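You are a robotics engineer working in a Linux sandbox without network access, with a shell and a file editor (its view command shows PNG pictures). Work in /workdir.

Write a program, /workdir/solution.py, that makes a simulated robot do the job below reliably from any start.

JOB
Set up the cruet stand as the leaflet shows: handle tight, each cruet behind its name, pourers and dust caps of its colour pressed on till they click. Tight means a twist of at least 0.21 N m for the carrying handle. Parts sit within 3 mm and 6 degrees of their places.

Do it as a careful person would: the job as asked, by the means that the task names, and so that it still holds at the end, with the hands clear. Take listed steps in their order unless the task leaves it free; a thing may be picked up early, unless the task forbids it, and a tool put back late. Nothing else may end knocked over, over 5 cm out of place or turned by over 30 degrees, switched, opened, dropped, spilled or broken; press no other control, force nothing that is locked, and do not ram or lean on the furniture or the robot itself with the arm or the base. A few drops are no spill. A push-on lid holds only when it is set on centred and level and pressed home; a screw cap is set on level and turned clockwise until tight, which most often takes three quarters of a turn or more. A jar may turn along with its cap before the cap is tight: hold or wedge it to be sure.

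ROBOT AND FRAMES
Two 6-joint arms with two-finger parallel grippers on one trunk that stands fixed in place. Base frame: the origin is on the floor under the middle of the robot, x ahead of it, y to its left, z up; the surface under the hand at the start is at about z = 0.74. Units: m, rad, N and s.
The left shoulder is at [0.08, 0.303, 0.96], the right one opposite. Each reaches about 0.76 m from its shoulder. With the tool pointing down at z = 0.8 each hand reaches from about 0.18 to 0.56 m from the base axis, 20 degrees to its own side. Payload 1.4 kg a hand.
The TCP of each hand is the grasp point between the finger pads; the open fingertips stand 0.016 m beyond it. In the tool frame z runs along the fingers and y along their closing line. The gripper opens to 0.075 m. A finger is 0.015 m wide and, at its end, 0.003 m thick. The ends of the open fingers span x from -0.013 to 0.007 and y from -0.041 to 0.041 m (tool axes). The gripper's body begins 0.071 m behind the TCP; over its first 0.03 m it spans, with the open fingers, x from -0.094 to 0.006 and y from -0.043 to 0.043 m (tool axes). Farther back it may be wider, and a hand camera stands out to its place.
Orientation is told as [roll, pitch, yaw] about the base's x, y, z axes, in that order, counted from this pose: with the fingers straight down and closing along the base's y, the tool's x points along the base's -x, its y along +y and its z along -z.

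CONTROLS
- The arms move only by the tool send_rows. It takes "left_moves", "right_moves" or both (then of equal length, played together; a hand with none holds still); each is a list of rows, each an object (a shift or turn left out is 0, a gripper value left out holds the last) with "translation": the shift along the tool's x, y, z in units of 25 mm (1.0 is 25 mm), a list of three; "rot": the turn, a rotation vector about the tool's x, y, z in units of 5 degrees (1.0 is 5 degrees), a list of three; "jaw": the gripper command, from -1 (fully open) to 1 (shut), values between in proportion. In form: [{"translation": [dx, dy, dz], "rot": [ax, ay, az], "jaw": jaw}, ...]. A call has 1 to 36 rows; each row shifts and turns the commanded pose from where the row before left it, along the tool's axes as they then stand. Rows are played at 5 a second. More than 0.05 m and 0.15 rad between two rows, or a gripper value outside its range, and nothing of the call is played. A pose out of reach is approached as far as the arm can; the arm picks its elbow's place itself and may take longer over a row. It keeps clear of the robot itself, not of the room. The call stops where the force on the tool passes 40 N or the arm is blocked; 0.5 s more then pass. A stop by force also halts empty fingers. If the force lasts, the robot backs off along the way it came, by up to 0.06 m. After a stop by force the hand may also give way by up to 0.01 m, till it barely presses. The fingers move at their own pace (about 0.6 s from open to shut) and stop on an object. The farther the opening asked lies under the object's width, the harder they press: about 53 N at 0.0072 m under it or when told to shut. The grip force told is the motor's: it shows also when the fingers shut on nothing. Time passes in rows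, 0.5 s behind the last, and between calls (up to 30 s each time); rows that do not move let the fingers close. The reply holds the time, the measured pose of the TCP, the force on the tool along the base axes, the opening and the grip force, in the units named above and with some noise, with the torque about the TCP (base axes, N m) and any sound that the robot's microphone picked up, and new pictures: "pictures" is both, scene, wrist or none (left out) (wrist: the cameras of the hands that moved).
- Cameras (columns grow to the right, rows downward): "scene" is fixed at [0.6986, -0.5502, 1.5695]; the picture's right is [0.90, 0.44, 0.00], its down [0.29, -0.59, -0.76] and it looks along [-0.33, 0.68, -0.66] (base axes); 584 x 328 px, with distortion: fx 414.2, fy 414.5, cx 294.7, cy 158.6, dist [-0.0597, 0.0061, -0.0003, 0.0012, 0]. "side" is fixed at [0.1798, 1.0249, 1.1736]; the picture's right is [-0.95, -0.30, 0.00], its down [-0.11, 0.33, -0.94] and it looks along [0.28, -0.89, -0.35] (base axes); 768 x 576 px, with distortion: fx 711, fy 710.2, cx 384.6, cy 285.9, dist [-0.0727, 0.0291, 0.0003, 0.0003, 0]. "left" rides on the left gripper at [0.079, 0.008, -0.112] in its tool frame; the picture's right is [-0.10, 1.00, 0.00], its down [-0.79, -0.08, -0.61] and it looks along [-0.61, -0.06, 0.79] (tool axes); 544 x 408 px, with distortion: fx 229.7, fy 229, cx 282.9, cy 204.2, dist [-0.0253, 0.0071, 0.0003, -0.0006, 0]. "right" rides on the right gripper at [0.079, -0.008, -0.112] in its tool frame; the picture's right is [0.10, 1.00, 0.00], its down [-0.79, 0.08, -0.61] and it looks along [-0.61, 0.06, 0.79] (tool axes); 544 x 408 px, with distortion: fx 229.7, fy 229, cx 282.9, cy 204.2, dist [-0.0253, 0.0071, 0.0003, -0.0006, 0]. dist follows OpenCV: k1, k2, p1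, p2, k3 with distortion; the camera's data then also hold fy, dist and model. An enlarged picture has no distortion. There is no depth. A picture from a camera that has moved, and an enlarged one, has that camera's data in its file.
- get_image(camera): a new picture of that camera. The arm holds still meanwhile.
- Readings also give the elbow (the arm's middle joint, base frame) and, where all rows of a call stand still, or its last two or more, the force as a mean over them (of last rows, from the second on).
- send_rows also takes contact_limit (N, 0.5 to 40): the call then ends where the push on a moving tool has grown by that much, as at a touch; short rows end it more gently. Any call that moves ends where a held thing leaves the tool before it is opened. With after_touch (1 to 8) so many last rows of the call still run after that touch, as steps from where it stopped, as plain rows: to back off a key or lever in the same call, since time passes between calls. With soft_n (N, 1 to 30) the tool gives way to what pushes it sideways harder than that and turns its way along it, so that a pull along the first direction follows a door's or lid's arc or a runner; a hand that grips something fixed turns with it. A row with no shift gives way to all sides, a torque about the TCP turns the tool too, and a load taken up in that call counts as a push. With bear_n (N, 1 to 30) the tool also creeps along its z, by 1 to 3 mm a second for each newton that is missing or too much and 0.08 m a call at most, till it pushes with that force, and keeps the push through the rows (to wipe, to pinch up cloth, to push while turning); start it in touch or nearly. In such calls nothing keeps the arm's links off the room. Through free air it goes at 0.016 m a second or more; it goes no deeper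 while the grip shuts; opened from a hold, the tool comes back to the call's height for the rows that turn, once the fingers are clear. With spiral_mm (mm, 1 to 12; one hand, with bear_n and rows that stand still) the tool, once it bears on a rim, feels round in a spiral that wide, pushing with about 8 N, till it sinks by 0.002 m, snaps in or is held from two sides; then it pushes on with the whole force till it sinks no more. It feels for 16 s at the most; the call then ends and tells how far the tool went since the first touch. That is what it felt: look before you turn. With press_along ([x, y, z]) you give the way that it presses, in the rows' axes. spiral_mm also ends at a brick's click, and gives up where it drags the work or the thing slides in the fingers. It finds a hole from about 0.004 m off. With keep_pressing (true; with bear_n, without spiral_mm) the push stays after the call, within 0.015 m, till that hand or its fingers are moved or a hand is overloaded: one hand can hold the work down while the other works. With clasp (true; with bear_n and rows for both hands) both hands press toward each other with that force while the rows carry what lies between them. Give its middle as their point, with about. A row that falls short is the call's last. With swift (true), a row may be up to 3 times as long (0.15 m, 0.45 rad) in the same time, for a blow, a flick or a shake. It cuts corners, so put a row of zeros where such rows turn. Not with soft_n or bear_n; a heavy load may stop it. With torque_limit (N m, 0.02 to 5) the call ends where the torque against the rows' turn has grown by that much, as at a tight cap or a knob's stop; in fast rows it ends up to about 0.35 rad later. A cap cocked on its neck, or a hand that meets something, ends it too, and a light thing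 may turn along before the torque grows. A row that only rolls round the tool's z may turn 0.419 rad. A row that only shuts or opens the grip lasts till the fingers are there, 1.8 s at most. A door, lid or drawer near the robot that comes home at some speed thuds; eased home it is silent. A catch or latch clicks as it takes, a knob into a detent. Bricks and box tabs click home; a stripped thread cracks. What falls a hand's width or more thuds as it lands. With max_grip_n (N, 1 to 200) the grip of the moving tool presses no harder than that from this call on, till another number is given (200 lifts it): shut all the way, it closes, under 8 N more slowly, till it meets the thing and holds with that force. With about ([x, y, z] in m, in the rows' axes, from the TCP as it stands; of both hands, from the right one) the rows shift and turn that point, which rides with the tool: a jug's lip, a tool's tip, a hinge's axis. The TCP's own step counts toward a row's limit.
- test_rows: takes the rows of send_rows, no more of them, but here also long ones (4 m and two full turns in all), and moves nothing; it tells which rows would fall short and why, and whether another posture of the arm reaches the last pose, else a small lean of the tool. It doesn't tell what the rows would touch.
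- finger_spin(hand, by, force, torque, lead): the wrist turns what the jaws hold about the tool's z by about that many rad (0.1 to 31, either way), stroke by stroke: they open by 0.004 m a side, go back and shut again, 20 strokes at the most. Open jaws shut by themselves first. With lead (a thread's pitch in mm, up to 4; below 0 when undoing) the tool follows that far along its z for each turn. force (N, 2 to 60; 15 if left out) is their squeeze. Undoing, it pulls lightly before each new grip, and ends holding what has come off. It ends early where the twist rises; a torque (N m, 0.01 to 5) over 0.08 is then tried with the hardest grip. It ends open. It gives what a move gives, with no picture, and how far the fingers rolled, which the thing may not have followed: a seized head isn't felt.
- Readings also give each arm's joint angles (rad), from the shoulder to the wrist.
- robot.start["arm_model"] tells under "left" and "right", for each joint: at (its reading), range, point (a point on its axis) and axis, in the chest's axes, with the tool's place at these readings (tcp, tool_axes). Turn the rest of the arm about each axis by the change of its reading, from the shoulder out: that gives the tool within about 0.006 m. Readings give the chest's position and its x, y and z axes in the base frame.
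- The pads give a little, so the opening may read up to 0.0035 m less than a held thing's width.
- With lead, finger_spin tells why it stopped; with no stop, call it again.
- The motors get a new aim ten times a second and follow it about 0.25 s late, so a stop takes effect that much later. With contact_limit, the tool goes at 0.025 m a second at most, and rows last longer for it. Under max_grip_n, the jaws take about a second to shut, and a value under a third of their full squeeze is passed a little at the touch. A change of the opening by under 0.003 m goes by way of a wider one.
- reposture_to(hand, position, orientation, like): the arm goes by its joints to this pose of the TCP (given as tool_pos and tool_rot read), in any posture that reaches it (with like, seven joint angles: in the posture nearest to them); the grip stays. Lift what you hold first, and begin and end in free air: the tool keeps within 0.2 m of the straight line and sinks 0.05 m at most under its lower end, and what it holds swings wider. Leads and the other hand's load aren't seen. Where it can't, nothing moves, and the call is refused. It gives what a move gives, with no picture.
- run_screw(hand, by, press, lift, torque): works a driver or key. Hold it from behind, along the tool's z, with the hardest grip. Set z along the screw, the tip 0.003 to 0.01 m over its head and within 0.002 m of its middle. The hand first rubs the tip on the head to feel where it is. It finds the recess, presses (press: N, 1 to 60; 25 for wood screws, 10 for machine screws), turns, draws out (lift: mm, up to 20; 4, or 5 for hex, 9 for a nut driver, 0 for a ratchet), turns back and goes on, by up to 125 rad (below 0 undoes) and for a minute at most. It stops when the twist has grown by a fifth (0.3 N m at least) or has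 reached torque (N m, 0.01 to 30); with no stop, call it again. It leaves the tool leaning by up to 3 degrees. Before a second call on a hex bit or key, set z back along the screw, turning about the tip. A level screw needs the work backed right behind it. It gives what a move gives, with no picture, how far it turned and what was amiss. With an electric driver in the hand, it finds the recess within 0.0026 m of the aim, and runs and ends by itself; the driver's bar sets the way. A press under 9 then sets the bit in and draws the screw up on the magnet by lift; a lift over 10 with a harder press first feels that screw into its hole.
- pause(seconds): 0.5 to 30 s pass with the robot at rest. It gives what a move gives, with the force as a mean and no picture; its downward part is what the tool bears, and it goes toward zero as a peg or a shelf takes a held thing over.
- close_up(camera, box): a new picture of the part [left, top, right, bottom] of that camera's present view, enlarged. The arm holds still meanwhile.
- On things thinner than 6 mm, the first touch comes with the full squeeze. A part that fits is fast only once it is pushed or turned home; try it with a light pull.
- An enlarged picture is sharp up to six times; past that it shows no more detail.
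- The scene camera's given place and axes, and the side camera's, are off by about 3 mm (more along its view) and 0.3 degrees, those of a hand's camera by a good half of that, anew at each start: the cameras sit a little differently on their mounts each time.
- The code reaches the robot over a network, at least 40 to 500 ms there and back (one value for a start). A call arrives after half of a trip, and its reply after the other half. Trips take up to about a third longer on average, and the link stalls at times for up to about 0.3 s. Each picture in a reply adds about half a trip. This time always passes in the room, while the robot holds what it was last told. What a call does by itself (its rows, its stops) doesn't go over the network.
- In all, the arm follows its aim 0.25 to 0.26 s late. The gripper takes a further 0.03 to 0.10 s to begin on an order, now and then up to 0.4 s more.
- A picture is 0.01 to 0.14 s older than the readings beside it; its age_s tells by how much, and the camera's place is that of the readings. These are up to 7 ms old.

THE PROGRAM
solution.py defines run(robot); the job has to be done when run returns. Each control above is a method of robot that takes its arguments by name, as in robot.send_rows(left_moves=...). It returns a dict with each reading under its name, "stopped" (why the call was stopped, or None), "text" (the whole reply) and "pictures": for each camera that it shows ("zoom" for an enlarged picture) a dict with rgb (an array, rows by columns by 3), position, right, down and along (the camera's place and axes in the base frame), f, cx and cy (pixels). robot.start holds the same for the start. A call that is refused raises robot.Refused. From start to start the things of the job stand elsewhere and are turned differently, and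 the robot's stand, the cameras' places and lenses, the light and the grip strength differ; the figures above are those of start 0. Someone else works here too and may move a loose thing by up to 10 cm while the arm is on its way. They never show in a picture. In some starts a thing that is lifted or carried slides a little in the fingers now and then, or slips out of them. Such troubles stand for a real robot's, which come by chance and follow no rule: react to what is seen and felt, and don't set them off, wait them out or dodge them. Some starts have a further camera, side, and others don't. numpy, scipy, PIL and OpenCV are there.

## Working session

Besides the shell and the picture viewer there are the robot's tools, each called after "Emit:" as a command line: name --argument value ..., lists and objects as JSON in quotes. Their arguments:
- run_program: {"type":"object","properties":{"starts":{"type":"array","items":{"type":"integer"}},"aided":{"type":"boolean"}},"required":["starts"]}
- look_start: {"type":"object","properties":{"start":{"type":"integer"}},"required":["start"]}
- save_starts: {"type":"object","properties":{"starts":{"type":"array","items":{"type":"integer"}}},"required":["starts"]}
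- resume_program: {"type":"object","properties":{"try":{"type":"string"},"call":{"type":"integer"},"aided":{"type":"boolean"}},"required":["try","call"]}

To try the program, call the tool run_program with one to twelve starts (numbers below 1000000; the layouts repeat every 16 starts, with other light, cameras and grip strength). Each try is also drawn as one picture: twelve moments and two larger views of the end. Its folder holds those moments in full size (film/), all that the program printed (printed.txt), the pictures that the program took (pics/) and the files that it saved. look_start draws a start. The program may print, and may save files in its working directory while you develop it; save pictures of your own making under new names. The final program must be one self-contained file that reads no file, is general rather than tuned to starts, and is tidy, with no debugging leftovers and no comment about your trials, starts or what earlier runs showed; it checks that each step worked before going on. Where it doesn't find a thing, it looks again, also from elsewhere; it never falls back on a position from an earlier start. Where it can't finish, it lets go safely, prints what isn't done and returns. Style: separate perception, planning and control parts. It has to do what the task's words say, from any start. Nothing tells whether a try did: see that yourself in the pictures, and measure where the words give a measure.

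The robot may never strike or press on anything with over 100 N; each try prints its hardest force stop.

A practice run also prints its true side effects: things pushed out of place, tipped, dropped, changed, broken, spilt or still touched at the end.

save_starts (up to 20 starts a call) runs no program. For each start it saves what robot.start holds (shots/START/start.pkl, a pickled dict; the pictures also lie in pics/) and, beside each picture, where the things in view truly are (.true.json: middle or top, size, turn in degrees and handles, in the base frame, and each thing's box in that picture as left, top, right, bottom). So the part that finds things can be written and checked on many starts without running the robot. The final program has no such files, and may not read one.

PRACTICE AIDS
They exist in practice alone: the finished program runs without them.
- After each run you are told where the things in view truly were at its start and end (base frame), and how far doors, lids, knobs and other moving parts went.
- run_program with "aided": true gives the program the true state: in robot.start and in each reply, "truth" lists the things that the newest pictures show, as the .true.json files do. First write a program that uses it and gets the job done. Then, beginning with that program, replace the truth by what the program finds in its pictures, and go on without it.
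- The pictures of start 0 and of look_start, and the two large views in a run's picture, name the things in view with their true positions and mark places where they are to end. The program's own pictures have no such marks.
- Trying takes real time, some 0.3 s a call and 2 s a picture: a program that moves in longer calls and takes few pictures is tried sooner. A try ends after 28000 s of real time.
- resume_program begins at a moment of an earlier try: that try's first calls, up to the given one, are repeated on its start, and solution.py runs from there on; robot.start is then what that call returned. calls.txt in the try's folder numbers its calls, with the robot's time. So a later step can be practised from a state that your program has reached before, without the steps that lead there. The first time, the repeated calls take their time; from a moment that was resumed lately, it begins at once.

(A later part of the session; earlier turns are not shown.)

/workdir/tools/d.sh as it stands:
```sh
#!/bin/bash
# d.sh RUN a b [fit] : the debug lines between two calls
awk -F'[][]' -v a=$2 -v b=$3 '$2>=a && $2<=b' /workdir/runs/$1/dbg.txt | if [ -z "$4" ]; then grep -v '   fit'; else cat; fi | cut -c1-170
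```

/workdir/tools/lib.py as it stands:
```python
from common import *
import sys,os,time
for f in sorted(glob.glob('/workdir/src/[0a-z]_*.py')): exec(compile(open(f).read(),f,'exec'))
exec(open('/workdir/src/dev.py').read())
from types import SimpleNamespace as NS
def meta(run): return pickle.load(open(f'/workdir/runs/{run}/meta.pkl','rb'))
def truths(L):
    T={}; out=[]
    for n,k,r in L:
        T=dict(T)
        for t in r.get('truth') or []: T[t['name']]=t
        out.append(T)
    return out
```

```bash
cd /workdir; cat src/j_plan.py; tools/d.sh 033_start504 749 765
```

```text
# ======================================================================================
# Planning: free room, routes, grasps and viewpoints
# ======================================================================================

WALL_BEHIND_LEAFLET = Shape().solid_box(550, 50, 0, 700, y=270)
FAR = 0.03
GRIP_POINT = np.array([-1.5, 0, 10]) * MM
FINGER_ENDS = np.array([[6, 0, 16], [-8, 0, 16]]) * MM
MAX_OPENING, RELEASE_PLAY, NARROW_PLAY = 0.075, 0.012, 0.007
HOVER, LEAD_IN = 0.045, 0.018

# Grip: the tool's pose in a part's frame, the part's width there, and by how much more the fingers are opened.
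# Transfer: who takes a part and how, with the tool's poses at which it is put down.
Grip = namedtuple('Grip', 'pose width play', defaults=[0.017])
Transfer = namedtuple('Transfer', 'cost hand grip onward')
NO_TRANSFER = Transfer(np.inf, None, None, None)


def sight(eyes, points, parts):
    """For each eye, the share of the points that no part hides."""
    shares = np.linspace(0.02, 0.8, 28)[:, None, None, None] ** 1.5
    blocked = distance_to(placed(parts), points + shares * (eyes[:, None] - points), MM) < 0
    return 1 - blocked.any(axis=0).mean(axis=1)


class Room:
    """The room that a hand has among the obstacles, with a given opening and with what it carries.
    The other arm counts at the tool poses given for it."""

    def __init__(self, hand, obstacles, opening, load=None, other_at=None):
        self.hand, self.things = hand, placed(obstacles) + [(TRUNK, np.eye(4))]
        self.things += [(WALL_BEHIND_LEAFLET, thing.pose) for thing in obstacles if thing.kind is KINDS['leaflet']]
        self.spheres = gripper_spheres(round(opening / MM))
        if load is not None:
            skin = carry(load.local, load.shape.skin)
            self.spheres = np.vstack([self.spheres, np.c_[skin, np.zeros(len(skin))]])
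        self.tips = np.nonzero(self.spheres[:, 2] > -0.005)[0]
        self.least_margin = np.clip(hand.margin(hand.tool.pose) - 0.02, -0.05, 0.03)
        self.other_arm = None if other_at is None else arm_balls(hand.other, np.array(other_at))

    def arm_gap(self, balls):
        gaps = norm(balls[:, :, None, None] - self.other_arm) - BALL_RADII[:, None, None] - BALL_RADII
        return gaps.min(axis=(1, 2, 3), initial=1.0)

    def clearance(self, poses, support=None):
        """Least distance to anything at each tool pose, up to FAR; -1 out of reach.
        Given a support's height, the fingertips may come close to that level."""
        result = np.full(len(poses), -1.0)
        reached = self.hand.margin(poses) > self.least_margin
        poses = poses[reached]
        balls = arm_balls(self.hand, poses)
        points = self.spheres[:, :3] @ poses[:, :3, :3].transpose(0, 2, 1) + poses[:, None, :3, 3]
        if support is not None:
            heights = points[:, self.tips, 2] - support
            points[:, self.tips, 2] += np.where((heights > 0.002) & (heights < 0.012), 0.012 - heights, 0)
        points, radii = np.concatenate([points, balls[:, :3]], axis=1), np.r_[self.spheres[:, 3], BALL_RADII[:3]]
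        gaps = np.minimum(distance_to(self.things, points, FAR + 0.02), points[..., 2] - TABLE_Z) - radii
        result[reached] = np.minimum(np.where(gaps + radii >= FAR + 0.02, FAR, gaps).min(axis=1), FAR)
        if self.other_arm is not None:
            result[reached] = np.minimum(result[reached], self.arm_gap(balls))
        return result


def heading_of(hand, pose):
    """The azimuth of the tool, counted the way the wrist can turn."""
    reach = pose[:3, 3] - hand.root.position
    azimuth = np.arctan2(reach[1], reach[0])
    return azimuth + wrap(np.arctan2(-pose[0, 1], pose[1, 1]) - azimuth)


def blend(hand, start, end, shares):
    """Poses between two; a held thing that is upright at both stays upright."""
    headings = [heading_of(hand, pose) for pose in (start, end)]
    first, last = (rot_z(-heading) @ pose[:3, :3] for heading, pose in zip(headings, (start, end)))
    tip = vector_of(last @ first.T)
    rotation = lambda share: rot_z(np.interp(share, (0, 1), headings)) @ rot_of(share * tip) @ first
    return np.array([pose_of(start[:3, 3] + share * (end - start)[:3, 3], rotation(share)) for share in shares])


def span(hand, start, end):
    """About how far the farthest part of the hand travels between two poses."""
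    turn = abs(heading_of(hand, end) - heading_of(hand, start)) + abs(lean_of(end) - lean_of(start))
    return norm(end[:3, 3] - start[:3, 3]) + 0.12 * turn


def straight(hand, start, end, step):
    count = int(np.ceil(span(hand, start, end) / step + 1e-6))
    return blend(hand, start, end, np.arange(1, count + 1) / count)


def plan_route(room, start, goal, rng):
    """Corner poses of a free way to the goal, or None. Near its ends it may be as tight as they are."""
    hand = room.hand
    ends = np.array([start, goal])
    tight = room.clearance(ends)
    if tight[1] == -1:
        return None

    def free(poses, margin):
        from_ends = norm(poses[:, None, :3, 3] - ends[:, :3, 3])
        needed = np.minimum(margin, (np.maximum(tight, -0.01) - 0.002 + 0.25 * from_ends).min(axis=1))
        clearance = room.clearance(poses)
        pulling_out = (tight[0] < 0) & (margin < 0.01) & (clearance > -1) & (norm(poses[:, :2, 3] - start[:2, 3]) < MM)
        return (clearance >= needed) | pulling_out | (tight[0] == -1) & (from_ends[:, 0] < 0.03)

    for margin, samples in ((0.022, 0), (0.022, 120), (0.014, 200), (0.008, 250)):
        nodes = [raised(pose, height) for pose in ends for height in (0.03, 0.06, 0.11)]
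        for pose in blend(hand, start, goal, rng.choice([0, 0.3, 0.5, 0.7, 1], samples)):
            position = rng.uniform(ends[:, :3, 3].min(axis=0) - 0.13, ends[:, :3, 3].max(axis=0) + 0.13)
            position[2] = TABLE_Z + rng.uniform(0.08, 0.30)
            nodes.append(pose_of(position, rot_z(rng.normal(0, 0.3)) @ pose[:3, :3] @ rot_y(rng.normal(0, 0.12))))
        nodes = np.array(nodes)
        nodes = np.concatenate([ends, nodes[free(nodes, margin + 0.004)][:70]])
        headings = np.array([heading_of(hand, node) for node in nodes])
        costs = norm(nodes[:, None, :3, 3] - nodes[:, :3, 3]) + 0.05 * np.abs(headings[:, None] - headings) + 0.03
        checked = set()
        for _ in range(250):
            before = dijkstra(costs, directed=False, indices=1, return_predecessors=True)[1]
            way = [0]
            while before[way[-1]] >= 0:
                way.append(before[way[-1]])
            if len(way) == 1:
                break
            for a, b in set(zip(way, way[1:])) - checked:
                if not free(straight(hand, nodes[a], nodes[b], 0.012), margin).all():
                    costs[a, b] = costs[b, a] = 0
                    break
                checked.add((a, b))
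            else:
                return nodes[way[1:]]
    return None


def grips_on(kind, holds, tilts):
    """Ways to close the fingers across a part, their tips down to a hold's floor; each with its tilt and offset."""
    for hold, tilt, offset in product(holds, tilts, kind.offsets):
        rotation = tool_rotation(0, tilt)
        drop = -((FINGER_ENDS - GRIP_POINT) @ rotation[2]).min()
        pose = hold.frame @ pose_of((offset, 0, hold.floor + drop) - rotation @ GRIP_POINT, rotation)
        spheres = gripper_spheres(round(hold.width / MM))
        if (kind.shape.distance(carry(pose, spheres[:, :3])) - spheres[:, 3]).min() > -MM:
            yield Grip(pose, hold.width), tilt, offset


def spins_of(kind):
    return np.array([spin(angle) for angle in np.arange(0, 2 * np.pi - 1e-6, kind.symmetry or 10 * DEG)])


def backed_off(pose, distance):
    """The pose drawn away from what lies between the fingers: upward and back along them."""
    return shifted(pose, unit(UP - pose[:3, 2]) * distance)


def comfort(hand, poses, clearance, wanted=0.012):
    """A cost, 0 at best, for poses that are tight or near the joints' limits; inf where they won't do."""
    cost = 3 * np.maximum(1 - clearance / wanted, 0) ** 2 + 2 * np.maximum(1 - hand.margin(poses) / 0.3, 0) ** 2
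    return np.where(clearance > 0.002, cost, np.inf)


def sweep_costs(room, poses, moves, support=None):
    """The worst comfort of each pose over some moves from it."""
    costs = np.zeros(len(poses))
    for move in moves:
        open_ = np.nonzero(np.isfinite(costs))[0]
        if len(open_):
            moved = np.array([move(pose) for pose in poses[open_]])
            costs[open_] = np.maximum(costs[open_], comfort(room.hand, moved, room.clearance(moved, support)))
    return costs


def best_pick(hand, part, pose, grip, others):
    """The cost of taking the part with this grip where it rests at the pose, and the grip from its best side."""
    spins = spins_of(part.kind)
    poses = pose @ spins @ grip.pose
    room = Room(hand, others, grip.width + grip.play)
    moves = [lambda tool, d=d: backed_off(tool, d) for d in (0, 0.02, HOVER)]
    moves += [lambda tool: raised(tool, part.kind.lift)]
    support = pose[2, 3] if lean_of(pose) < 0.5 else carry(pose, part.shape.skin)[:, 2].min()
    costs = sweep_costs(room, poses, moves, max(support, TABLE_Z))
    if np.isfinite(costs).any():
        eyes = np.array([backed_off(tool, HOVER) for tool in poses]) @ hand.camera.local[:, 3]
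        marks = carry(pose @ grip.pose, np.array([[x, y, 0.006] for x in (-0.006, 0.006) for y in (-0.006, 0.006)]))
        costs += 0.7 * (1 - sight(eyes[:, :3], marks, others))
    for failed in (tool for user, tool in part.failed_grasps if user is hand):
        costs += 0.8 * np.exp(-(norm((poses - failed)[:, :3, :3].reshape(-1, 9)) / 0.8) ** 2)
    return costs.min(), grip._replace(pose=spins[costs.argmin()] @ grip.pose)


def place_costs(hand, part, grip, seat, others):
    """The costs of putting the part on its seat from each side."""
    poses = seat.pose @ spins_of(part.kind) @ grip.pose
    room = Room(hand, others, grip.width + RELEASE_PLAY)
    moves = [lambda tool, d=d: raised(tool, d) for d in (0, seat.depth / 2, seat.depth + LEAD_IN)]
    moves += [lambda tool, d=d: backed_off(tool, d) for d in (0.02, HOVER)]
    costs = sweep_costs(room, poses, moves, TABLE_Z)
    if np.isfinite(costs).any():
        eyes = poses @ hand.camera.local[:, 3] + np.r_[UP * seat.depth, 0]
        marks = seat.mouth + np.array([[x, y, 0] for x in (-0.01, 0.01) for y in (-0.01, 0.01)])
        costs += 0.7 * (1 - sight(eyes[:, :3], marks, [other for other in others if other is not seat.host]))
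    return costs


def best_side(hand, part, grip, seat, others):
    """The part's turns on its seat that the hand goes through, the angle of that clockwise stroke, and its cost."""
    spins, costs = spins_of(part.kind), place_costs(hand, part, grip, seat, others)
    best = (spins[:1], 0.0, np.inf)
    for first in np.nonzero(np.isfinite(costs))[0]:
        for steps in range(4, 19) if seat.screwed else [0]:
            stroke = (first - np.arange(steps + 1)) % len(costs)
            cost = costs[stroke].max() / 2 + costs[stroke].mean() / 2 + (8 / steps if steps else 0)
            if cost < best[2]:
                best = (spins[stroke[::4]], steps * 2 * np.pi / len(costs), cost)
    return best


def placing(cost, hand, grip, part, seat, others):
    """A transfer with the cost of putting the part on the seat added."""
    sides, _, extra = best_side(hand, part, grip, seat, others)
    return Transfer(cost + extra, hand, grip, seat.pose @ sides @ grip.pose)


def feasible(transfers):
    return sorted((each for each in transfers if np.isfinite(each.cost)), key=lambda each: each.cost)


def seatings(hands, part, seat, others):
    """The hands and grips with which the part can go on its seat, cheapest first."""
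    grips = grips_on(part.kind, part.kind.holds[:1], np.arange(-10, 11) * 0.15)
    return feasible(placing(1.5 * (tilt - seat.best_tilt) ** 2 + 20 * abs(offset), hand, grip, part, seat, others)
                    for (grip, tilt, offset), hand in product(grips, hands))


def plan_transfer(part, pose, seatings, others):
    """That of the seatings which suits best for taking the part where it rests at the pose."""
    best = NO_TRANSFER
    for cost, hand, grip, onward in seatings:
        if cost < best.cost:
            extra, grip = best_pick(hand, part, pose, grip, others)
            if cost + extra < best.cost:
                best = Transfer(cost + extra, hand, grip, onward)
    return best


def spare_seat(base, pose):
    """A place on the table or in the rack at which to put a part down."""
    return Seat(base, inverse(base.pose) @ pose, [0])


def spare_spots(part, others, table, rng):
    """Resting poses for the part between places that are known to be on the table; roomy and near ones first."""
    rests = [part.kind.rests[way] for way in (['lying'] if 'in the rack' in part.kind.rests else part.kind.rests)]
    places = rng.dirichlet(np.full(len(table), 0.2), 300) @ table * (1, 1, 0)
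    spots = [pose_of(place, rot_z(rng.uniform(0, 2 * np.pi))) @ rest for place, rest in zip(places, cycle(rests))]
    gaps = np.array([distance_to(placed(others), carry(spot, part.shape.skin), 0.07).min() for spot in spots])
    costs = 0.15 * norm(places[:, :2] - part.position[:2]) - gaps
    return [spots[index] for index in np.argsort(costs) if gaps[index] > 0.02]


def plan_detour(hands, part, seatings, base, others, spots):
    """The transfer to that of the spots from which the part goes best to its seat, and that spot."""
    picks = []
    for (grip, _, offset), hand in product(grips_on(part.kind, part.kind.holds, np.arange(-8, 9) * 0.3), hands):
        for play, extra in ((grip.play, 0), (NARROW_PLAY, 2)):
            cost, chosen = best_pick(hand, part, part.pose, grip._replace(play=play), others)
            picks.append(Transfer(cost + extra + 20 * abs(offset), hand, chosen, None))
    picks = feasible(picks)
    best, best_spot = NO_TRANSFER, None
    for count, spot in enumerate(spots[:80] if picks else ()):
        if best.cost < picks[0].cost + seatings[0].cost + 0.06 * count:
            break
        onward = plan_transfer(part, spot, seatings, others).cost
        for cost, hand, grip, _ in picks:
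            if cost + onward < best.cost:
                transfer = placing(cost + onward, hand, grip, part, spare_seat(base, spot), others)
                best, best_spot = (transfer, spot) if transfer.cost < best.cost else (best, best_spot)
    return best, best_spot


def plan_overlook(room, pose):
    """The pose raised toward the height at which the hand clears any loose thing, as far as there is room."""
    lowest = (carry(pose, room.spheres[:, :3])[:, 2] - room.spheres[:, 3]).min()
    poses = np.array([raised(pose, rise) for rise in np.linspace(max(TABLE_Z + 0.15 - lowest, 0), 0, 6)])
    return poses[np.argmax(np.r_[room.clearance(poses[:-1]) > 0.012, True])]


def view_poses(hand, target, distances):
    """Tool poses that show the target clear of the fingers, with their lines of sight and distances."""
    mount = hand.camera.local
    rotations = np.array([tool_rotation(*angles) for angles in product(np.arange(24) * 15 * DEG, np.arange(6) * 0.2)])
    rotations, distances = np.repeat(rotations, len(distances), axis=0), np.tile(distances, len(rotations))
    lines = rotations @ mount[:3, :3] @ unit(np.array([0, -0.38, 1]))
    poses = np.tile(np.eye(4), (len(lines), 1, 1))
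    poses[:, :3, :3], poses[:, :3, 3] = rotations, target - lines * distances[:, None] - rotations @ mount[:3, 3]
    reached = hand.margin(poses) > 0.05
    return poses[reached], lines[reached], distances[reached]


def sameness(lines, target, eyes):
    """How nearly each line of sight repeats those from the eyes."""
    return sum(np.exp(-(norm(lines - unit(target - eye)) / 0.45) ** 2) for eye in eyes)


def best_view(room, poses, costs, marks, things):
    hand = room.hand
    costs = costs + [span(hand, hand.tool.pose, pose) for pose in poses]
    costs += comfort(hand, poses, room.clearance(poses) - 0.012, 0.018)
    usable = np.nonzero(np.isfinite(costs))[0]
    hidden = 1 - sight((poses[usable] @ hand.camera.local[:, 3])[:, :3], marks, things)
    return poses[usable[np.argmin(costs[usable] + 3 * hidden)]] if len(usable) else None


def plan_view(hand, part, things, seen_from):
    """A high tool pose near the present one that shows the part well, from a side not used yet; or None."""
    target = carry(part.pose, part.shape.middle)
    poses, lines, distances = view_poses(hand, target, max(0.17, 2.3 * part.shape.radius) * 1.25 ** np.arange(7))
    costs = 1.5 * np.log(distances) + 2 * sameness(lines, target, seen_from)
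    costs[poses[:, 2, 3] < 0.94] = np.inf
    marks = carry(part.pose, part.shape.skin[::max(1, len(part.shape.skin) // 12)]) + UP * 0.002
    room = Room(hand, things, hand.opening, other_at=[hand.other.tool.pose])
    return best_view(room, poses, costs, marks, [thing for thing in things if thing is not part])


def plan_lookout(hand, seat, things, working_poses):
    """A tool pose out of the other arm's way, from which to watch the seat across that hand's line of sight."""
    room = Room(hand, things, hand.opening, other_at=[hand.other.tool.pose, *working_poses])
    poses, lines, distances = view_poses(hand, seat.mouth, np.arange(0.3, 0.85, 0.05))
    gaps = room.arm_gap(arm_balls(hand, poses))
    costs = 1.5 * np.log(distances) + 3 * np.maximum(1 - gaps / 0.1, 0) ** 2
    costs += 3 * sameness(lines, seat.mouth, [hand.other.camera.position])
    costs[poses[:, 2, 3] < 0.93] = np.inf
    marks = seat.mouth + np.array([[x, y, z] for x in (-1, 1) for y in (-1, 1) for z in (-1, 2)]) * 0.008
    in_the_way = [thing for thing in things if thing not in (seat.host, hand.other.load)]
    return best_view(room, poses, costs, marks, in_the_way)


def plan_retreat(hand, working_poses):
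    """Where the hand is to wait while the other goes through these poses: where it is, if that leaves room."""
    other, side = hand.other, np.sign(hand.root.position[1])
    corners = [other.tool.pose, *working_poses]
    way = np.concatenate([straight(other, start, end, 0.05) for start, end in zip(corners, corners[1:])])
    places = [hand.tool.pose]
    for azimuth in side * np.array([0, 0.45, 0.9]):
        places.append(pose_of(hand.root.position + rot_z(azimuth) @ (0.21, 0, 0.04), tool_rotation(azimuth, 0.1)))
    room = Room(hand, [], hand.opening, other_at=[*way, *(raised(pose, 0.08) for pose in way)])
    return places[np.argmax(np.minimum(room.arm_gap(arm_balls(hand, np.array(places))), 0.05))]
[749] DROPPED green cap from [ 0.32 -0.05  0.93] to [0.399, -0.109, 0.747] -111.0 90 thud
[749] SETBACK the held thing left the tool (deliberate)
[749] recover False
[756] suspects -> 4 []
[760] examine green cap ['side', 'left', 'right', 'scene'] [(2.29, [0.405, -0.115, 0.747], 87), (2.24, [0.387, -0.106, 0.749], 99), (2.25, [0.406, -0.113, 0.746], 87), (2
[764] examine -> trust 2.03 [ 0.41 -0.11  0.75] 90
[764] find_again -> green cap  [ 0.41 -0.11  0.75] lean 90 err [-1.5  1.   0.2]
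[764] SETBACK the green cap cannot be reached
```

```bash
cd /workdir; cat src/d_parts.py
```

```text
# ======================================================================================
# Perception: the parts, the things around them and the robot (sizes in mm)
# ======================================================================================

TABLE_Z = 0.74
BASE_HEIGHT, WELL_X, WELL_FLOOR, POST_SHOULDER, STUD_TOP = 24, 47, 16, 70, 94.3
GUARD_HEIGHT, HANDLE_LENGTH, CRUET_HEIGHT, PLUG_LENGTH, SPOUT_TOP, RACK_HEIGHT = 12, 120, 128, 16, 46, 28
LEAFLET_LEAN = 28 * DEG
GRIPPER_BALLS = np.array([(-44, 0, -130), (-45, 0, -70), (-5, 0, -15), (70, 0, -120)]) * MM
BALL_RADII = np.array([42, 35, 48, 55, 55, 60, 55, 55, 55, 80, 50, 35]) * MM


def base_shape():
    """Origin: on the table under the post. The names lie toward -y, the green one toward -x."""
    shape = Shape().block(87.82, 44.9, 1.1, 24, 'marble', 'marble side', 0.3, y=-9.1)
    for sign, colour in ((-1, 'green'), (1, 'red')):
        shape.patch(*sorted((sign * 16.15, sign * 77.95)), -47.98, -30.16, 24.7, colour)
        shape.bore(sign * WELL_X, 0, 23.07, WELL_FLOOR, 24, 'marble side', 0.15)
        shape.lathe([(0, WELL_FLOOR, 'marble', 0), (23.07, WELL_FLOOR)], sign * WELL_X)
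    shape.lathe([(7.8, 24, 'brass', 1), (7.8, POST_SHOULDER, 'brass', 0.5), (0, POST_SHOULDER)])
    shape.block(5, 5, POST_SHOULDER, 80.3, 'brass', 'brass', 0.5)
    shape.lathe([(3.8, 80.3, 'brass', 0.5), (3.8, 92.8, 'brass', 0.5), (2.9, STUD_TOP, 'brass', 0.5), (0, STUD_TOP)])
    return shape.solid_box(88, 45, 0, 25, y=-9.1).solid_rods((8, 25, 81), (4, 81, 95))


def guard_shape():
    shape = Shape().block(77, 28.95, 0, GUARD_HEIGHT, 'walnut', 'walnut side')
    for x in (-WELL_X, WELL_X):
        shape.bore(x, 0, 23.35, 0, GUARD_HEIGHT, 'walnut side')
    return shape.square_bore(5.6, 0, GUARD_HEIGHT, 'walnut side', 0.3).solid_box(77, 29, 0, GUARD_HEIGHT)


def handle_shape():
    shape = Shape().lathe([
        (0, 0, 'brass', 0), (8.9, 0, 'brass', 1), (8.9, 18, 'brass', 1), (4.45, 24, 'brass', 1),
        (4.45, 86, 'walnut', 0.3), (8.3, 86, 'walnut', 0.3), (14.75, 91.6, 'walnut', 0.4),
        (14.75, 115.3, 'walnut', 0.4), (10.4, HANDLE_LENGTH, 'walnut', 0.4), (0, HANDLE_LENGTH)])
    return shape.solid_rods((9, 0, 22), (4.5, 22, 87), (15, 87, HANDLE_LENGTH))


def cruet_shape(colour):
    glass = colour + ' glass'
    shape = Shape().lathe([
        (0, 0, glass, 0), (20.5, 0, glass, 0.3), (22, 2, glass, 0.3), (22, 19, colour, 1), (22.2, 19, colour, 1),
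        (22.2, 49, glass, 1), (22, 49, glass, 0.6), (22, 84.5, glass, 0.6), (12.5, 104.7, glass, 1),
        (12.5, CRUET_HEIGHT, glass, 1), (0, CRUET_HEIGHT)])
    return shape.solid_rods((22, 0, 89), (18, 89, 99), (12.5, 99, CRUET_HEIGHT))


def pourer_shape(colour):
    """Origin: under the collar."""
    shape = Shape().lathe([
        (0, -PLUG_LENGTH, 'rubber', 0), (7, -PLUG_LENGTH, 'rubber', 0.7), (8.75, -13, 'rubber', 0.7),
        (8.75, 0, colour, 0), (13.85, 0, colour, 1), (13.85, 10.6, colour, 1), (12.6, 11.9, colour, 1),
        (5.1, 11.9, 'steel', 0.5), (3.45, 31.5, 'steel', 0.7), (3.45, 44.1, 'steel', 0.7),
        (2.2, SPOUT_TOP, 'steel', 0.5), (0, SPOUT_TOP)])
    return shape.solid_rods((9, -PLUG_LENGTH, 0), (14, 0, 12), (4.5, 12, SPOUT_TOP))


def cap_shape(colour):
    shape = Shape().lathe([
        (0, 0, colour, 0), (7.46, 0, colour, 1), (7.46, 13.45, colour, 1), (7.18, 13.45, colour, 1),
        (7.18, 18.8, colour, 1), (5.05, 22, colour, 1), (0, 22)])
    return shape.solid_rods((7.5, 0, 22))


def rack_shape():
    return Shape().block(83, 28, 0, RACK_HEIGHT, 'beech', 'beech side').solid_box(83, 28, 0, RACK_HEIGHT)


def leaflet_shape():
    """Origin: the middle of its lower edge. It leans back toward +y, on a strut and a foot."""
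    lean = rot_x(-LEAFLET_LEAN)
    shape = Shape().face((-210, 0, 0), (420, 0, 0), lean[:, 2] * 299, 'paper')
    shape.outline([lean @ (x, 0, z) for x, z in ((-210, 0), (210, 0), (210, 299), (-210, 299))], 1)
    shape.face((-210, 2, 0), (420, 0, 0), (0, 190, 0), 'marble side')
    shape.face((-210, 150, 0), (420, 0, 0), lean[:, 2] * 200 - (0, 148, 0), 'marble side')
    return shape.solid_box(212, 9, 0, 302, y=6, rotation=lean).solid_box(212, 55, 0, 130, y=135)


def trunk_shape():
    """The robot's beam, mast and shoulders, in the base frame."""
    shape = Shape().block(160, 420, 700, 860, 'gripper', 'gripper').solid_box(163, 432, 700, 885)
    shape.solid_box(100, 400, 885, 920, x=35).solid_rods((50, 900, 1300), x=30)
    for y in (-300, 300):
        shape.solid_rods((60, 900, 1030), x=60, y=y)
    return shape


@lru_cache(maxsize=None)
def gripper_shape(opening):
    """What the hand's camera sees of the gripper, in the tool frame, for an opening in mm."""
    shape = Shape()
    # height, extent in x, inner and outer face; then the trust in the edges up to the next level
    levels = [(15.1, -6.4, 5.6, 0.1, 2.9, 1), (-12.2, -27.1, 5.8, 0.1, 7.6, 0.3),
              (-54.7, -63, 8.5, 4, 22.7, 0), (-68, -108, 8.5, 4, 24, 0)]
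    for sign in (-1, 1):
        rings = [[(x, sign * (opening / 2 + y), z) for x, y in ((x1, y0), (x1, y1), (x0, y1), (x0, y0))]
                 for z, x0, x1, y0, y1, _ in levels]
        shape.outline(rings[0], 1)
        for lower, upper, level in zip(rings, rings[1:], levels):
            shape.hull(lower + upper, 'gripper')
            shape.lines += [(np.array(a) * MM, np.array(b) * MM, level[-1]) for a, b in zip(lower, upper)]
    shape.hull([(x, y, z) for x in (-92, 8) for y in (-64, 64) for z in (-64, -100)], 'gripper')
    return shape.solid_box(60, 64, -100, 16, x=-50)


@lru_cache(maxsize=None)
def gripper_spheres(opening):
    """Spheres (x, y, z, radius in m; tool frame) that fill the gripper and its camera."""
    spheres = []
    for z in (15, 10, 4, -3, -11, -19, -28, -37, -46, -57, -69):
        back = np.interp(z, (-47, -39, -27, -12, 15), (-106, -64, -44, -27, -7))
        thickness = np.interp(z, (-55, -12, 15), (23, 7, 2))
        for x in np.linspace(back, 5, 2 + int((5 - back) / 13)):
            spheres += [(x, sign * (opening / 2 + y), z, 1) for sign in (-1, 1) for y in (1, thickness)]
    spheres += [(x, y, -81, 13) for x in (-80, -61, -42, -23, -4) for y in (-33, -11, 11, 33)]
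    spheres += [(-44, 0, z, 34) for z in (-110, -135, -160, -190)] + [(-87, 0, -102, 18)]
    spheres += [(x, 0, -125, 9) for x in (5, 20, 35, 50, 65)] + [(86, y, -122, 18) for y in (-8, 8)]
    return np.array(spheres) * MM


def arm_balls(hand, poses):
    """Centres of the coarse balls (BALL_RADII) that fill the arm at each tool pose, from the wrist's on."""
    q = hand.posture(poses)
    level = np.c_[np.cos(q[:, 0]), np.sin(q[:, 0]), np.zeros(len(q))]
    shoulder, pitch = q[:, 1:2], q[:, 1:4].sum(axis=1, keepdims=True) - np.pi
    ahead, above = level * np.cos(pitch) - UP * np.sin(pitch), level * np.sin(pitch) + UP * np.cos(pitch)
    wrist = poses[:, :3, 3] - poses[:, :3, :3] @ WRIST_TO_TCP
    bend = wrist + WRIST_DROP * above
    root = hand.root_as_read[:3, 3]
    elbow = root + level * (SHOULDER_OUT + UPPER_ARM * np.sin(shoulder)) + UP * UPPER_ARM * np.cos(shoulder)
    links = [wrist + 0.065 * ahead, wrist - 0.03 * ahead]
    links += [bend + share * (elbow - bend) for share in (0, 0.33, 0.66, 1)]
    links += [elbow + share * (root - elbow) for share in (0.33, 0.66)]
    return np.stack(links + [poses[:, :3, 3] + poses[:, :3, :3] @ ball for ball in GRIPPER_BALLS], axis=1)


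class Hold:
    """A place to grip: the width there and the height down to which the fingers may reach, both told in a frame
    that may be shifted and rolled from the thing's own."""

    def __init__(self, width, floor, y=0, z=0, roll=0):
        self.width, self.floor = width * MM, floor * MM
        self.frame = pose_of((0, y * MM, z * MM), rot_x(roll * DEG))


class Kind:
    """A sort of thing.

    key: its most telling surface, and that surface's height
    symmetry: the turn that leaves it the same (0: any); facing: the range of its yaw
    holds: where it can be gripped; it goes on its seat by the first
    offsets: places across it to grip; slack: how far it may slide in the fingers
    lift: the rise that frees it from its rest; play: how far it may shift and turn unnoticed
    in_rack: its height when it stands in the rack; on_side: the height and slope of its axis when it lies"""

    def __init__(self, shape, key, symmetry=0.0, facing=None, holds=(), offsets=(0,), slack=5, lift=20,
                 weight=0.0, play=(0.15, 0.15), in_rack=None, on_side=None):
        self.shape, self.symmetry, self.weight, self.play = shape, symmetry, weight, play
        self.key, self.mark, self.facing = SURFACE[key[0]], UP * key[1] * MM, facing or (0, symmetry)
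        self.holds, self.offsets = holds, np.array(offsets) * MM
        self.slack, self.lift = slack * MM, lift * MM
        self.rests = {}
        if in_rack is not None:
            self.rests['in the rack'] = self.resting(in_rack, 0)
        if shape.low[2] > -10 * MM:
            self.rests['standing'] = self.resting(0, 0)
        if on_side is not None:
            self.rests['lying'] = self.resting(on_side[0], (90 - on_side[1]) * DEG)

    def resting(self, height, lean):
        middle = rot_y(lean) @ self.shape.middle
        return pose_of((-middle[0], -middle[1], TABLE_Z + height * MM), rot_y(lean))


TRUNK = trunk_shape()
KINDS = {
    'base': Kind(base_shape(), ('marble', BASE_HEIGHT), 2 * np.pi, play=((0.1, 0.1, 0), (0, 0, 0.1))),
    'rack': Kind(rack_shape(), ('beech', RACK_HEIGHT), np.pi),
    'guard': Kind(guard_shape(), ('walnut', GUARD_HEIGHT), np.pi,
                  holds=[Hold(58, 2.5), Hold(6.7, 2.5, y=25.6), Hold(6.7, 2.5, y=-25.6)],
                  offsets=(0, 22, -22, WELL_X, -WELL_X), weight=0.5, play=(0.2, (0.3, 0.3, 1.5))),
    'handle': Kind(handle_shape(), ('brass', 55), holds=[Hold(30, 95), Hold(9, 45), Hold(18, 3)],
                   slack=9, lift=35, weight=0.7, in_rack=6, on_side=(8.9, 3.7)),
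}
for hue in ('green', 'red'):
    KINDS[hue + ' cruet'] = Kind(cruet_shape(hue), (hue + ' glass', 70),
                                 holds=[Hold(25, 107), Hold(44, 62), Hold(44, 35), Hold(44, 8)],
                                 slack=8, weight=1.2, play=(0.4, 0.7), on_side=(22, 0))
    KINDS[hue + ' pourer'] = Kind(pourer_shape(hue), (hue, 8), holds=[Hold(27.6, 2), Hold(7, 32)], lift=28,
                                  weight=0.1, in_rack=28.2, on_side=(13.9, 0))
    KINDS[hue + ' cap'] = Kind(cap_shape(hue), (hue, 11),
                               holds=[Hold(15, 4), Hold(22, -4.5, z=11, roll=90), Hold(22, -4.5, z=11, roll=-90)],
                               offsets=(0, 3, -3), slack=7, on_side=(7.5, 0))
KINDS['leaflet'] = Kind(leaflet_shape(), ('paper', 130), facing=(-165 * DEG, -15 * DEG))
KINDS['other leaflet'] = Kind(leaflet_shape(), ('paper', 130))
```

```bash
cd /workdir; ls tools; cat src/dev.py
```

```text
a.py
blocked.py
cal.py
cal2.py
cal3.py
calls.py
cases.py
castlib.py
cmdpose.py
cmp.py
common.py
d.sh
det0.py
det1.py
dims.py
ed.py
elbow.py
endcheck.py
entries.py
err.py
err2.py
err3.py
fing.py
fit0.py
fl.py
hist.py
kin0.py
l2.py
l3.py
l4.py
layouts.py
leaf.py
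leafdata.py
leafeval.py
leaflib.py
leans.py
lib.py
look5.py
look5b.py
lyoff.py
moved.py
moves.py
pal.py
plain.py
planoff.py
probe.py
qual.py
show.py
smoke.py
st.py
stiff.py
summ.py
sv.py
tr.py
tr2.py
track.py
truecam.py
wall.py


# ---------------------------------------------------------------- development harness
import pickle, time, os, sys, traceback
np.set_printoptions(precision=2,suppress=True,linewidth=220)
class Rec:
    def __init__(s,robot): s.r=robot; s.log=[('start',{},robot.start)]; s.last=robot.start; s.Refused=robot.Refused; s.start=robot.start; s.truth={}; s.note(robot.start)
    def note(s,r):
        for t in r.get('truth') or []: s.truth[t['name']]=t
    def __getattr__(s,n):
        def f(**k):
            t0=time.time(); r=getattr(s.r,n)(**k); r['real']=(t0,time.time()); s.log.append((n,k,r)); s.note(r)
            if 'left_tool_pos' in r: s.last=r
            return r
        return f
    def dump(s): pickle.dump(s.log,open('log.pkl','wb')); pickle.dump(META,open('meta.pkl','wb'))
DBG=None
def dbg(*a):
    if DBG: print(f'[{len(RB.log)-1}]',*a,file=DBG,flush=True)
def harness(main):
    def run(robot):
        global DBG,RB
        RB=Rec(robot); DBG=open('dbg.txt','w'); os.makedirs('fit',exist_ok=True)
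        try: main(RB)
        finally: RB.dump()
    return run
def overlay(view,sets):
    im=view.rgb.astype(np.uint8).copy()
    for e in sets:
        for p,m,s in zip(e.outline.pixels,e.misfit,e.score):
            cv2.circle(im,(int(p[0]*16),int(p[1]*16)),14,(0,255,255) if abs(m)<1.5 and s>.1 else (255,0,255),-1,cv2.LINE_AA,4)
    return im
def save_fit(view,tag=''):
    if DBG: cv2.imwrite(f'fit/{len(RB.log)-1:04d}{tag}.jpg',overlay(view,getattr(view,'edge_sets',[]))[:,:,::-1])
TRUE_NAMES={'base':'marble base','rack':'peg block','leaflet':'leaflet','other leaflet':'leaflet','guard':'walnut guard','handle':'carrying handle','green cruet':'oil cruet','red cruet':'vinegar cruet','green pourer':'green pourer','red pourer':'red pourer','green cap':'green dust cap','red cap':'red dust cap'}
def truth_pose(T,n):
    t=T.get(TRUE_NAMES[n])
    if t is None: return None
    x,y,z=t['centre']; R=rot_z(t['yaw']*DEG)
    if n=='base': return pose_of([x,y,.74],R)@pose_of([0,.0091,0])
    if n=='leaflet': return pose_of([x,y,.74],R)@pose_of([0,-.0965,0])
    return pose_of([x,y,z-KINDS[n].shape.middle[2]],R)
def spy():
    fit0=World.fit
    q0=EdgeSet.quality; fv0=fit_view
    def quality(self,view): view.edge_sets.append(self); return q0(self,view)
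    def fv(belief,view,*a): view.edge_sets=[]; return fv0(belief,view,*a)
    EdgeSet.quality=quality; globals()['fit_view']=fv
    nm=lambda b:getattr(b,'name','fingers')
    def fit(self,view,camera,bodies,*a,**k):
        pre=[inverse(camera.pose)@b.pose for b in bodies]; c0=camera.pose
        q=fit0(self,view,camera,bodies,*a,**k)
        eye=[e.name for e in self.eyes if e.camera is camera][0]
        dbg('   fit',eye,' '.join(f'{nm(b)} {q.get(b,-1):.2f} {np.round(c0[:3,:3]@step_between(p,inverse(camera.pose)@b.pose)[:3]*1000,1)}' for b,p in zip(bodies,pre)))
        save_fit(view)
        META[len(RB.log)-1]=dict(camera=camera.pose,bodies=[nm(b) for b in bodies],poses={n:p.pose for n,p in self.parts.items() if not p.lost},tools={h.name:(h.tool.pose,h.opening) for h in self.hands},q=[q.get(b,-1) for b in bodies])
        return q
    World.fit=fit
    def wrap_(cls,name,before=None,after=None):
        f0=getattr(cls,name)
        def f(self,*a,**k):
            if before: dbg(name,before(self,*a,**k))
            r=f0(self,*a,**k)
            if after: dbg(name+' ->',after(self,r,*a,**k))
            return r
        setattr(cls,name,f)
    def where(part):
        tp=truth_pose(RB.truth,part.name)
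        return f"{part.name} {'LOST' if part.lost else ''} {np.round(part.position,3)} lean {lean_of(part.pose)/DEG:.0f}"+('' if tp is None else f" err {np.round((carry(part.pose,part.shape.middle)-carry(tp,part.shape.middle))*1000,1)}")
    def state(part,seat): return f"{part.name} off {np.round(seat.offset(part)*1000,1)} turn {np.round(step_between(part.pose,seat.target(part,0))[3:]/DEG,1)} fast {part.fast} TRUE {true_offset(part,seat)}"
    wrap_(World,'find',after=lambda s,r,p,v:where(p))
    wrap_(World,'find_again',after=lambda s,r,p,v:where(p))
    wrap_(World,'examine',before=lambda s,p,riv,e:f"{p.name} {[x.name for x in e]} {[(round(float(g.score),2),np.round(g.pose[:3,3],3).tolist(),round(lean_of(g.pose)/DEG)) for g in riv]}",after=lambda s,r,*a:f"trust {r[0]:.2f} {np.round(r[1][:3,3],3)} {lean_of(r[1])/DEG:.0f}")
    wrap_(Scout,'look_closer',before=lambda s,p:p.name)
    wrap_(Scout,'suspects',after=lambda s,r,e:f"{len(e)} {[p.name for p in r]}")
    wrap_(Job,'mount',before=lambda s,p:'===== '+p.name,after=lambda s,r,p:RB.dump() or '')
    wrap_(Job,'pick',before=lambda s,p,t:f"{p.name} {t.hand.name} tilt {np.pi-lean_of(t.grip.pose):.2f} width {t.grip.width} cost {t.cost:.2f}",after=lambda s,r,p,t:f"w {t.hand.opening}")
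    for n in ('bring_over','enter','bed','click','screw','insert','confirm_entry'): wrap_(Job,n,after=lambda s,r,h,p,seat,*a:state(p,seat)+' '+h.sounds)
    wrap_(Hand,'press',after=lambda s,r,pt,f,sway=0,urge=None:f"{f} {sway} F {s.force} {s.sounds} "+(state(s.load,WORLD.seats[s.load]) if s.load else ''))
    wrap_(Hand,'wiggle',after=lambda s,r,pt,f,a:f"{f} "+(state(s.load,WORLD.seats[s.load]) if s.load else ''))
    wrap_(Job,'turn',after=lambda s,r,h,p,a,f,**k:f"{a/DEG:.0f} stop {r} twist {h.twist(p.position):.2f} F {h.force} h {WORLD.seats[p].height(p)*1000:.1f} "+str([(t['centre'],t['yaw']) for t in (RB.truth.get(n) for n in ('carrying handle','marble base')) if t]))
    rec0=Job.recover
    def rec(s,put_back):
        if s.worker is not None: dbg('recover',put_back)
        return rec0(s,put_back)
    Job.recover=rec
    wrap_(Job,'set_down',before=lambda s,h,p,pose:pose[:3,3])
    wrap_(Job,'inspect',after=lambda s,r:[p.name for p in r])
    init0=World.__init__
    def init(self,*a):
        global WORLD; WORLD=self; init0(self,*a)
    World.__init__=init
    i0=Setback.__init__
    def si(self,*a): i0(self,*a); dbg('SETBACK',*a)
    Setback.__init__=si
META={}
def true_offset(part,seat):
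    T=RB.truth; t=T.get(TRUE_NAMES[part.name]); h=seat.host
    if t is None or TRUE_NAMES[h.name] not in T: return None
    hp=truth_pose(T,h.name)
    if h.name!='base': hp=pose_of(np.array(T[TRUE_NAMES[h.name]]['centre'])-h.pose[:3,:3]@h.shape.middle,h.pose[:3,:3])
    return np.round((np.array(t['centre'])-carry(hp@seat.local,part.shape.middle))*1000,1).tolist(),t['tilt'],t['yaw']
```

```bash
cd /workdir/tools; cat planoff.py | head -40; cat lyoff.py | head -40; cat smoke.py
```

```text
from lib import *
rng=np.random.default_rng(int(sys.argv[1]))
for s in map(int,sys.argv[2:]) if len(sys.argv)>2 else range(16):
    st=load(s); T=truth(s); W=World(NS(start=st)); t0=time.time(); J=Job(W)
    for h in W.hands:
        sg=rng.choice([-1,1]); e=np.zeros(12); e[3]=sg*4.5*DEG; e[4:6]=rng.normal(0,2.5*DEG,2); h.joints.restore(e,0); h.root.local=shifted(h.root.local,[sg*.018,0,0])
    for n in KINDS:
        p=truth_pose(T,n)
        if p is not None and n!='other leaflet': W.parts[n].put(None,p,spread(1,1))
    out=[]
    def go(h,P):
        r=plan_route(J.room(h),h.tool.pose,P,J.rng); h.joints.read(h.angles_for(P)); return None if r is None else len(r)
    for part,seat in W.seats.items():
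        n=part.name; oth=W.others(part); r=plan_transfer(W.hands,part,seat,oth)
        if r is None: out.append(n+' NONE')
        else:
            h,g,at=r; P=part.pose@g; pc=pick_costs(h,part,g,oth)[1]; sides,a,c=best_side(h,part,g,seat,oth)
            r0=go(h.other,plan_retreat(h.other,[P,*at]))
            h.opening=approach_opening(part.kind); r1=go(h,backed_off(P,HOVER)); h.joints.read(h.angles_for(raised(P,part.kind.lift))); h.opening=part.kind.width; h.load=part; part.attach(h.tool,inverse(g),spread(1,1)); r2=go(h,raised(at[0],seat.depth+LEAD_IN))
            lo=plan_lookout(h.other,seat,W.others(),at)
            if lo is not None: go(h.other,lo)
            h.load=None; h.joints.read(h.angles_for(backed_off(at[0],HOVER)))
            out.append(f"{h.name[0]}{np.pi-lean_of(g):.2f}/{pc.min():.1f}/{c:.1f}"+('' if None not in (r0,r1,r2) else f' ROUTE{r0,r1,r2}')+(' NOLOOK' if lo is None else ''))
        part.attach(seat.host,seat.local,spread(1,1))
    print(s,' '.join(out),round(time.time()-t0),flush=True)
from lib import *
# offline: parts dropped at random places
rng=np.random.default_rng(int(sys.argv[1])); N=int(sys.argv[2]); res={}
for s in map(int,sys.argv[3:]) if len(sys.argv)>3 else range(16):
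    st=load(s); T=truth(s); W=connect(NS(start=st)); J=Job(W)
    for h in W.hands:
        sg=rng.choice([-1,1]); e=np.zeros(12); e[3]=sg*4.5*DEG; e[4:6]=rng.normal(0,2.5*DEG,2); h.joints.restore(e,0); h.root.local=shifted(h.root.local,[sg*.018,0,0])
    for n in KINDS:
        p=truth_pose(T,n)
        if p is not None and n!='other leaflet': W.parts[n].put(None,p,spread(1,1))
    W.table=np.array([p.position for p in W.others()]); out=[]
    for part,seat in W.seats.items():
        n=part.name; oth=W.others(part); t0=time.time(); ways=seatings(W.hands,part,seat,oth); d0=plan_transfer(part,part.pose,ways,oth); o=f'{n[0]+n.split()[-1][:3]}[{d0.cost:.1f} {time.time()-t0:.0f}s]'
        home=part.position
        for k in range(N if 'lying' in part.kind.rests and 'red' not in n else 0):
            while True:
                p=home+rng.uniform(0,.5)*(W.base.position-home)+rng.normal(0,.07,3); p[2]=0
                pose=pose_of(p,rot_z(rng.uniform(0,6.28)))@part.kind.rests['lying']
                if distance_to(placed(oth),carry(pose,part.shape.skin)).min()>0.001 and p[0]>.22: break
            part.put(None,pose,spread(1,1)); t0=time.time(); d=plan_transfer(part,pose,ways,oth)
            if np.isfinite(d.cost): o+=f' {d.cost:.1f}'; r='direct'
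            else:
                t,spot=plan_detour(W.hands,part,ways,W.base,oth,spare_spots(part,oth,W.table,rng))
                if spot is None:
                    G=list(grips_on(part.kind,part.kind.holds,np.arange(-8,9)*.3)); pk=[(h.name[0],round(t,1),g.width) for (g,t,_),h in product(G,W.hands) if np.isfinite(best_pick(h,part,pose,g,oth)[0])]
                    sp=spare_spots(part,oth,W.table,rng); ow=sum(np.isfinite(plan_transfer(part,x,ways,oth).cost) for x in sp[:30])
                    near=sorted((round(distance_to(placed([x]),carry(pose,part.shape.skin),.2).min()*1000),x.name) for x in oth)[:2]
                    print('   ',s,n,np.round(p[:2],2),round(np.degrees(np.arctan2(pose[1,2],pose[0,2]))),'picks',pk[:6],len(pk),'spots',len(sp),'onward ok',ow,near)
                r='none' if spot is None else 'detour'
                o+=f' NONE{np.round(p[:2],2)}g{distance_to(placed(oth),carry(pose,part.shape.skin)).min()*1000:.0f}' if spot is None else f' D{t.cost:.1f}w{t.grip.width*1000:.0f}{"s" if lean_of(spot)<.5 else "l"}({time.time()-t0:.0f}s)'
            res[n,r]=res.get((n,r),0)+1
        out.append(o); part.attach(seat.host,seat.local,spread(1,1))
    print(s,' '.join(out),flush=True)
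print(sorted(res.items()))
# replays a logged run against solution.py, as far as the calls agree in kind; and checks for undefined names
import sys,pickle,runpy,os,ast,builtins,symtable
src=open('/workdir/solution.py').read(); top=symtable.symtable(src,'s','exec')
known={s.get_name() for s in top.get_symbols() if s.is_assigned() or s.is_imported() or s.is_namespace()}|set(dir(builtins))|{'DBG','RB','WORLD'}
def walk(t):
    for s in t.get_symbols():
        if s.is_global() and s.is_referenced() and s.get_name() not in known: print('UNDEFINED',s.get_name(),'in',t.get_name())
    for c in t.get_children(): walk(c)
walk(top)
L=pickle.load(open(f'/workdir/runs/{sys.argv[1] if len(sys.argv)>1 else "014_start39"}/log.pkl','rb')); N=int(sys.argv[2]) if len(sys.argv)>2 else 45
class Done(BaseException): pass
class R:
    start=L[0][2]; i=0
    class Refused(Exception): pass
    def __getattr__(s,n):
        def f(**k):
            R.i+=1
            if R.i>N or L[R.i][0]!=n: raise Done
            return dict(L[R.i][2])
        return f
os.makedirs('/tmp/smoke',exist_ok=True); os.chdir('/tmp/smoke')
try: runpy.run_path('/workdir/solution.py')['run'](R())
except Done: print('replayed',R.i-1,'calls')
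```

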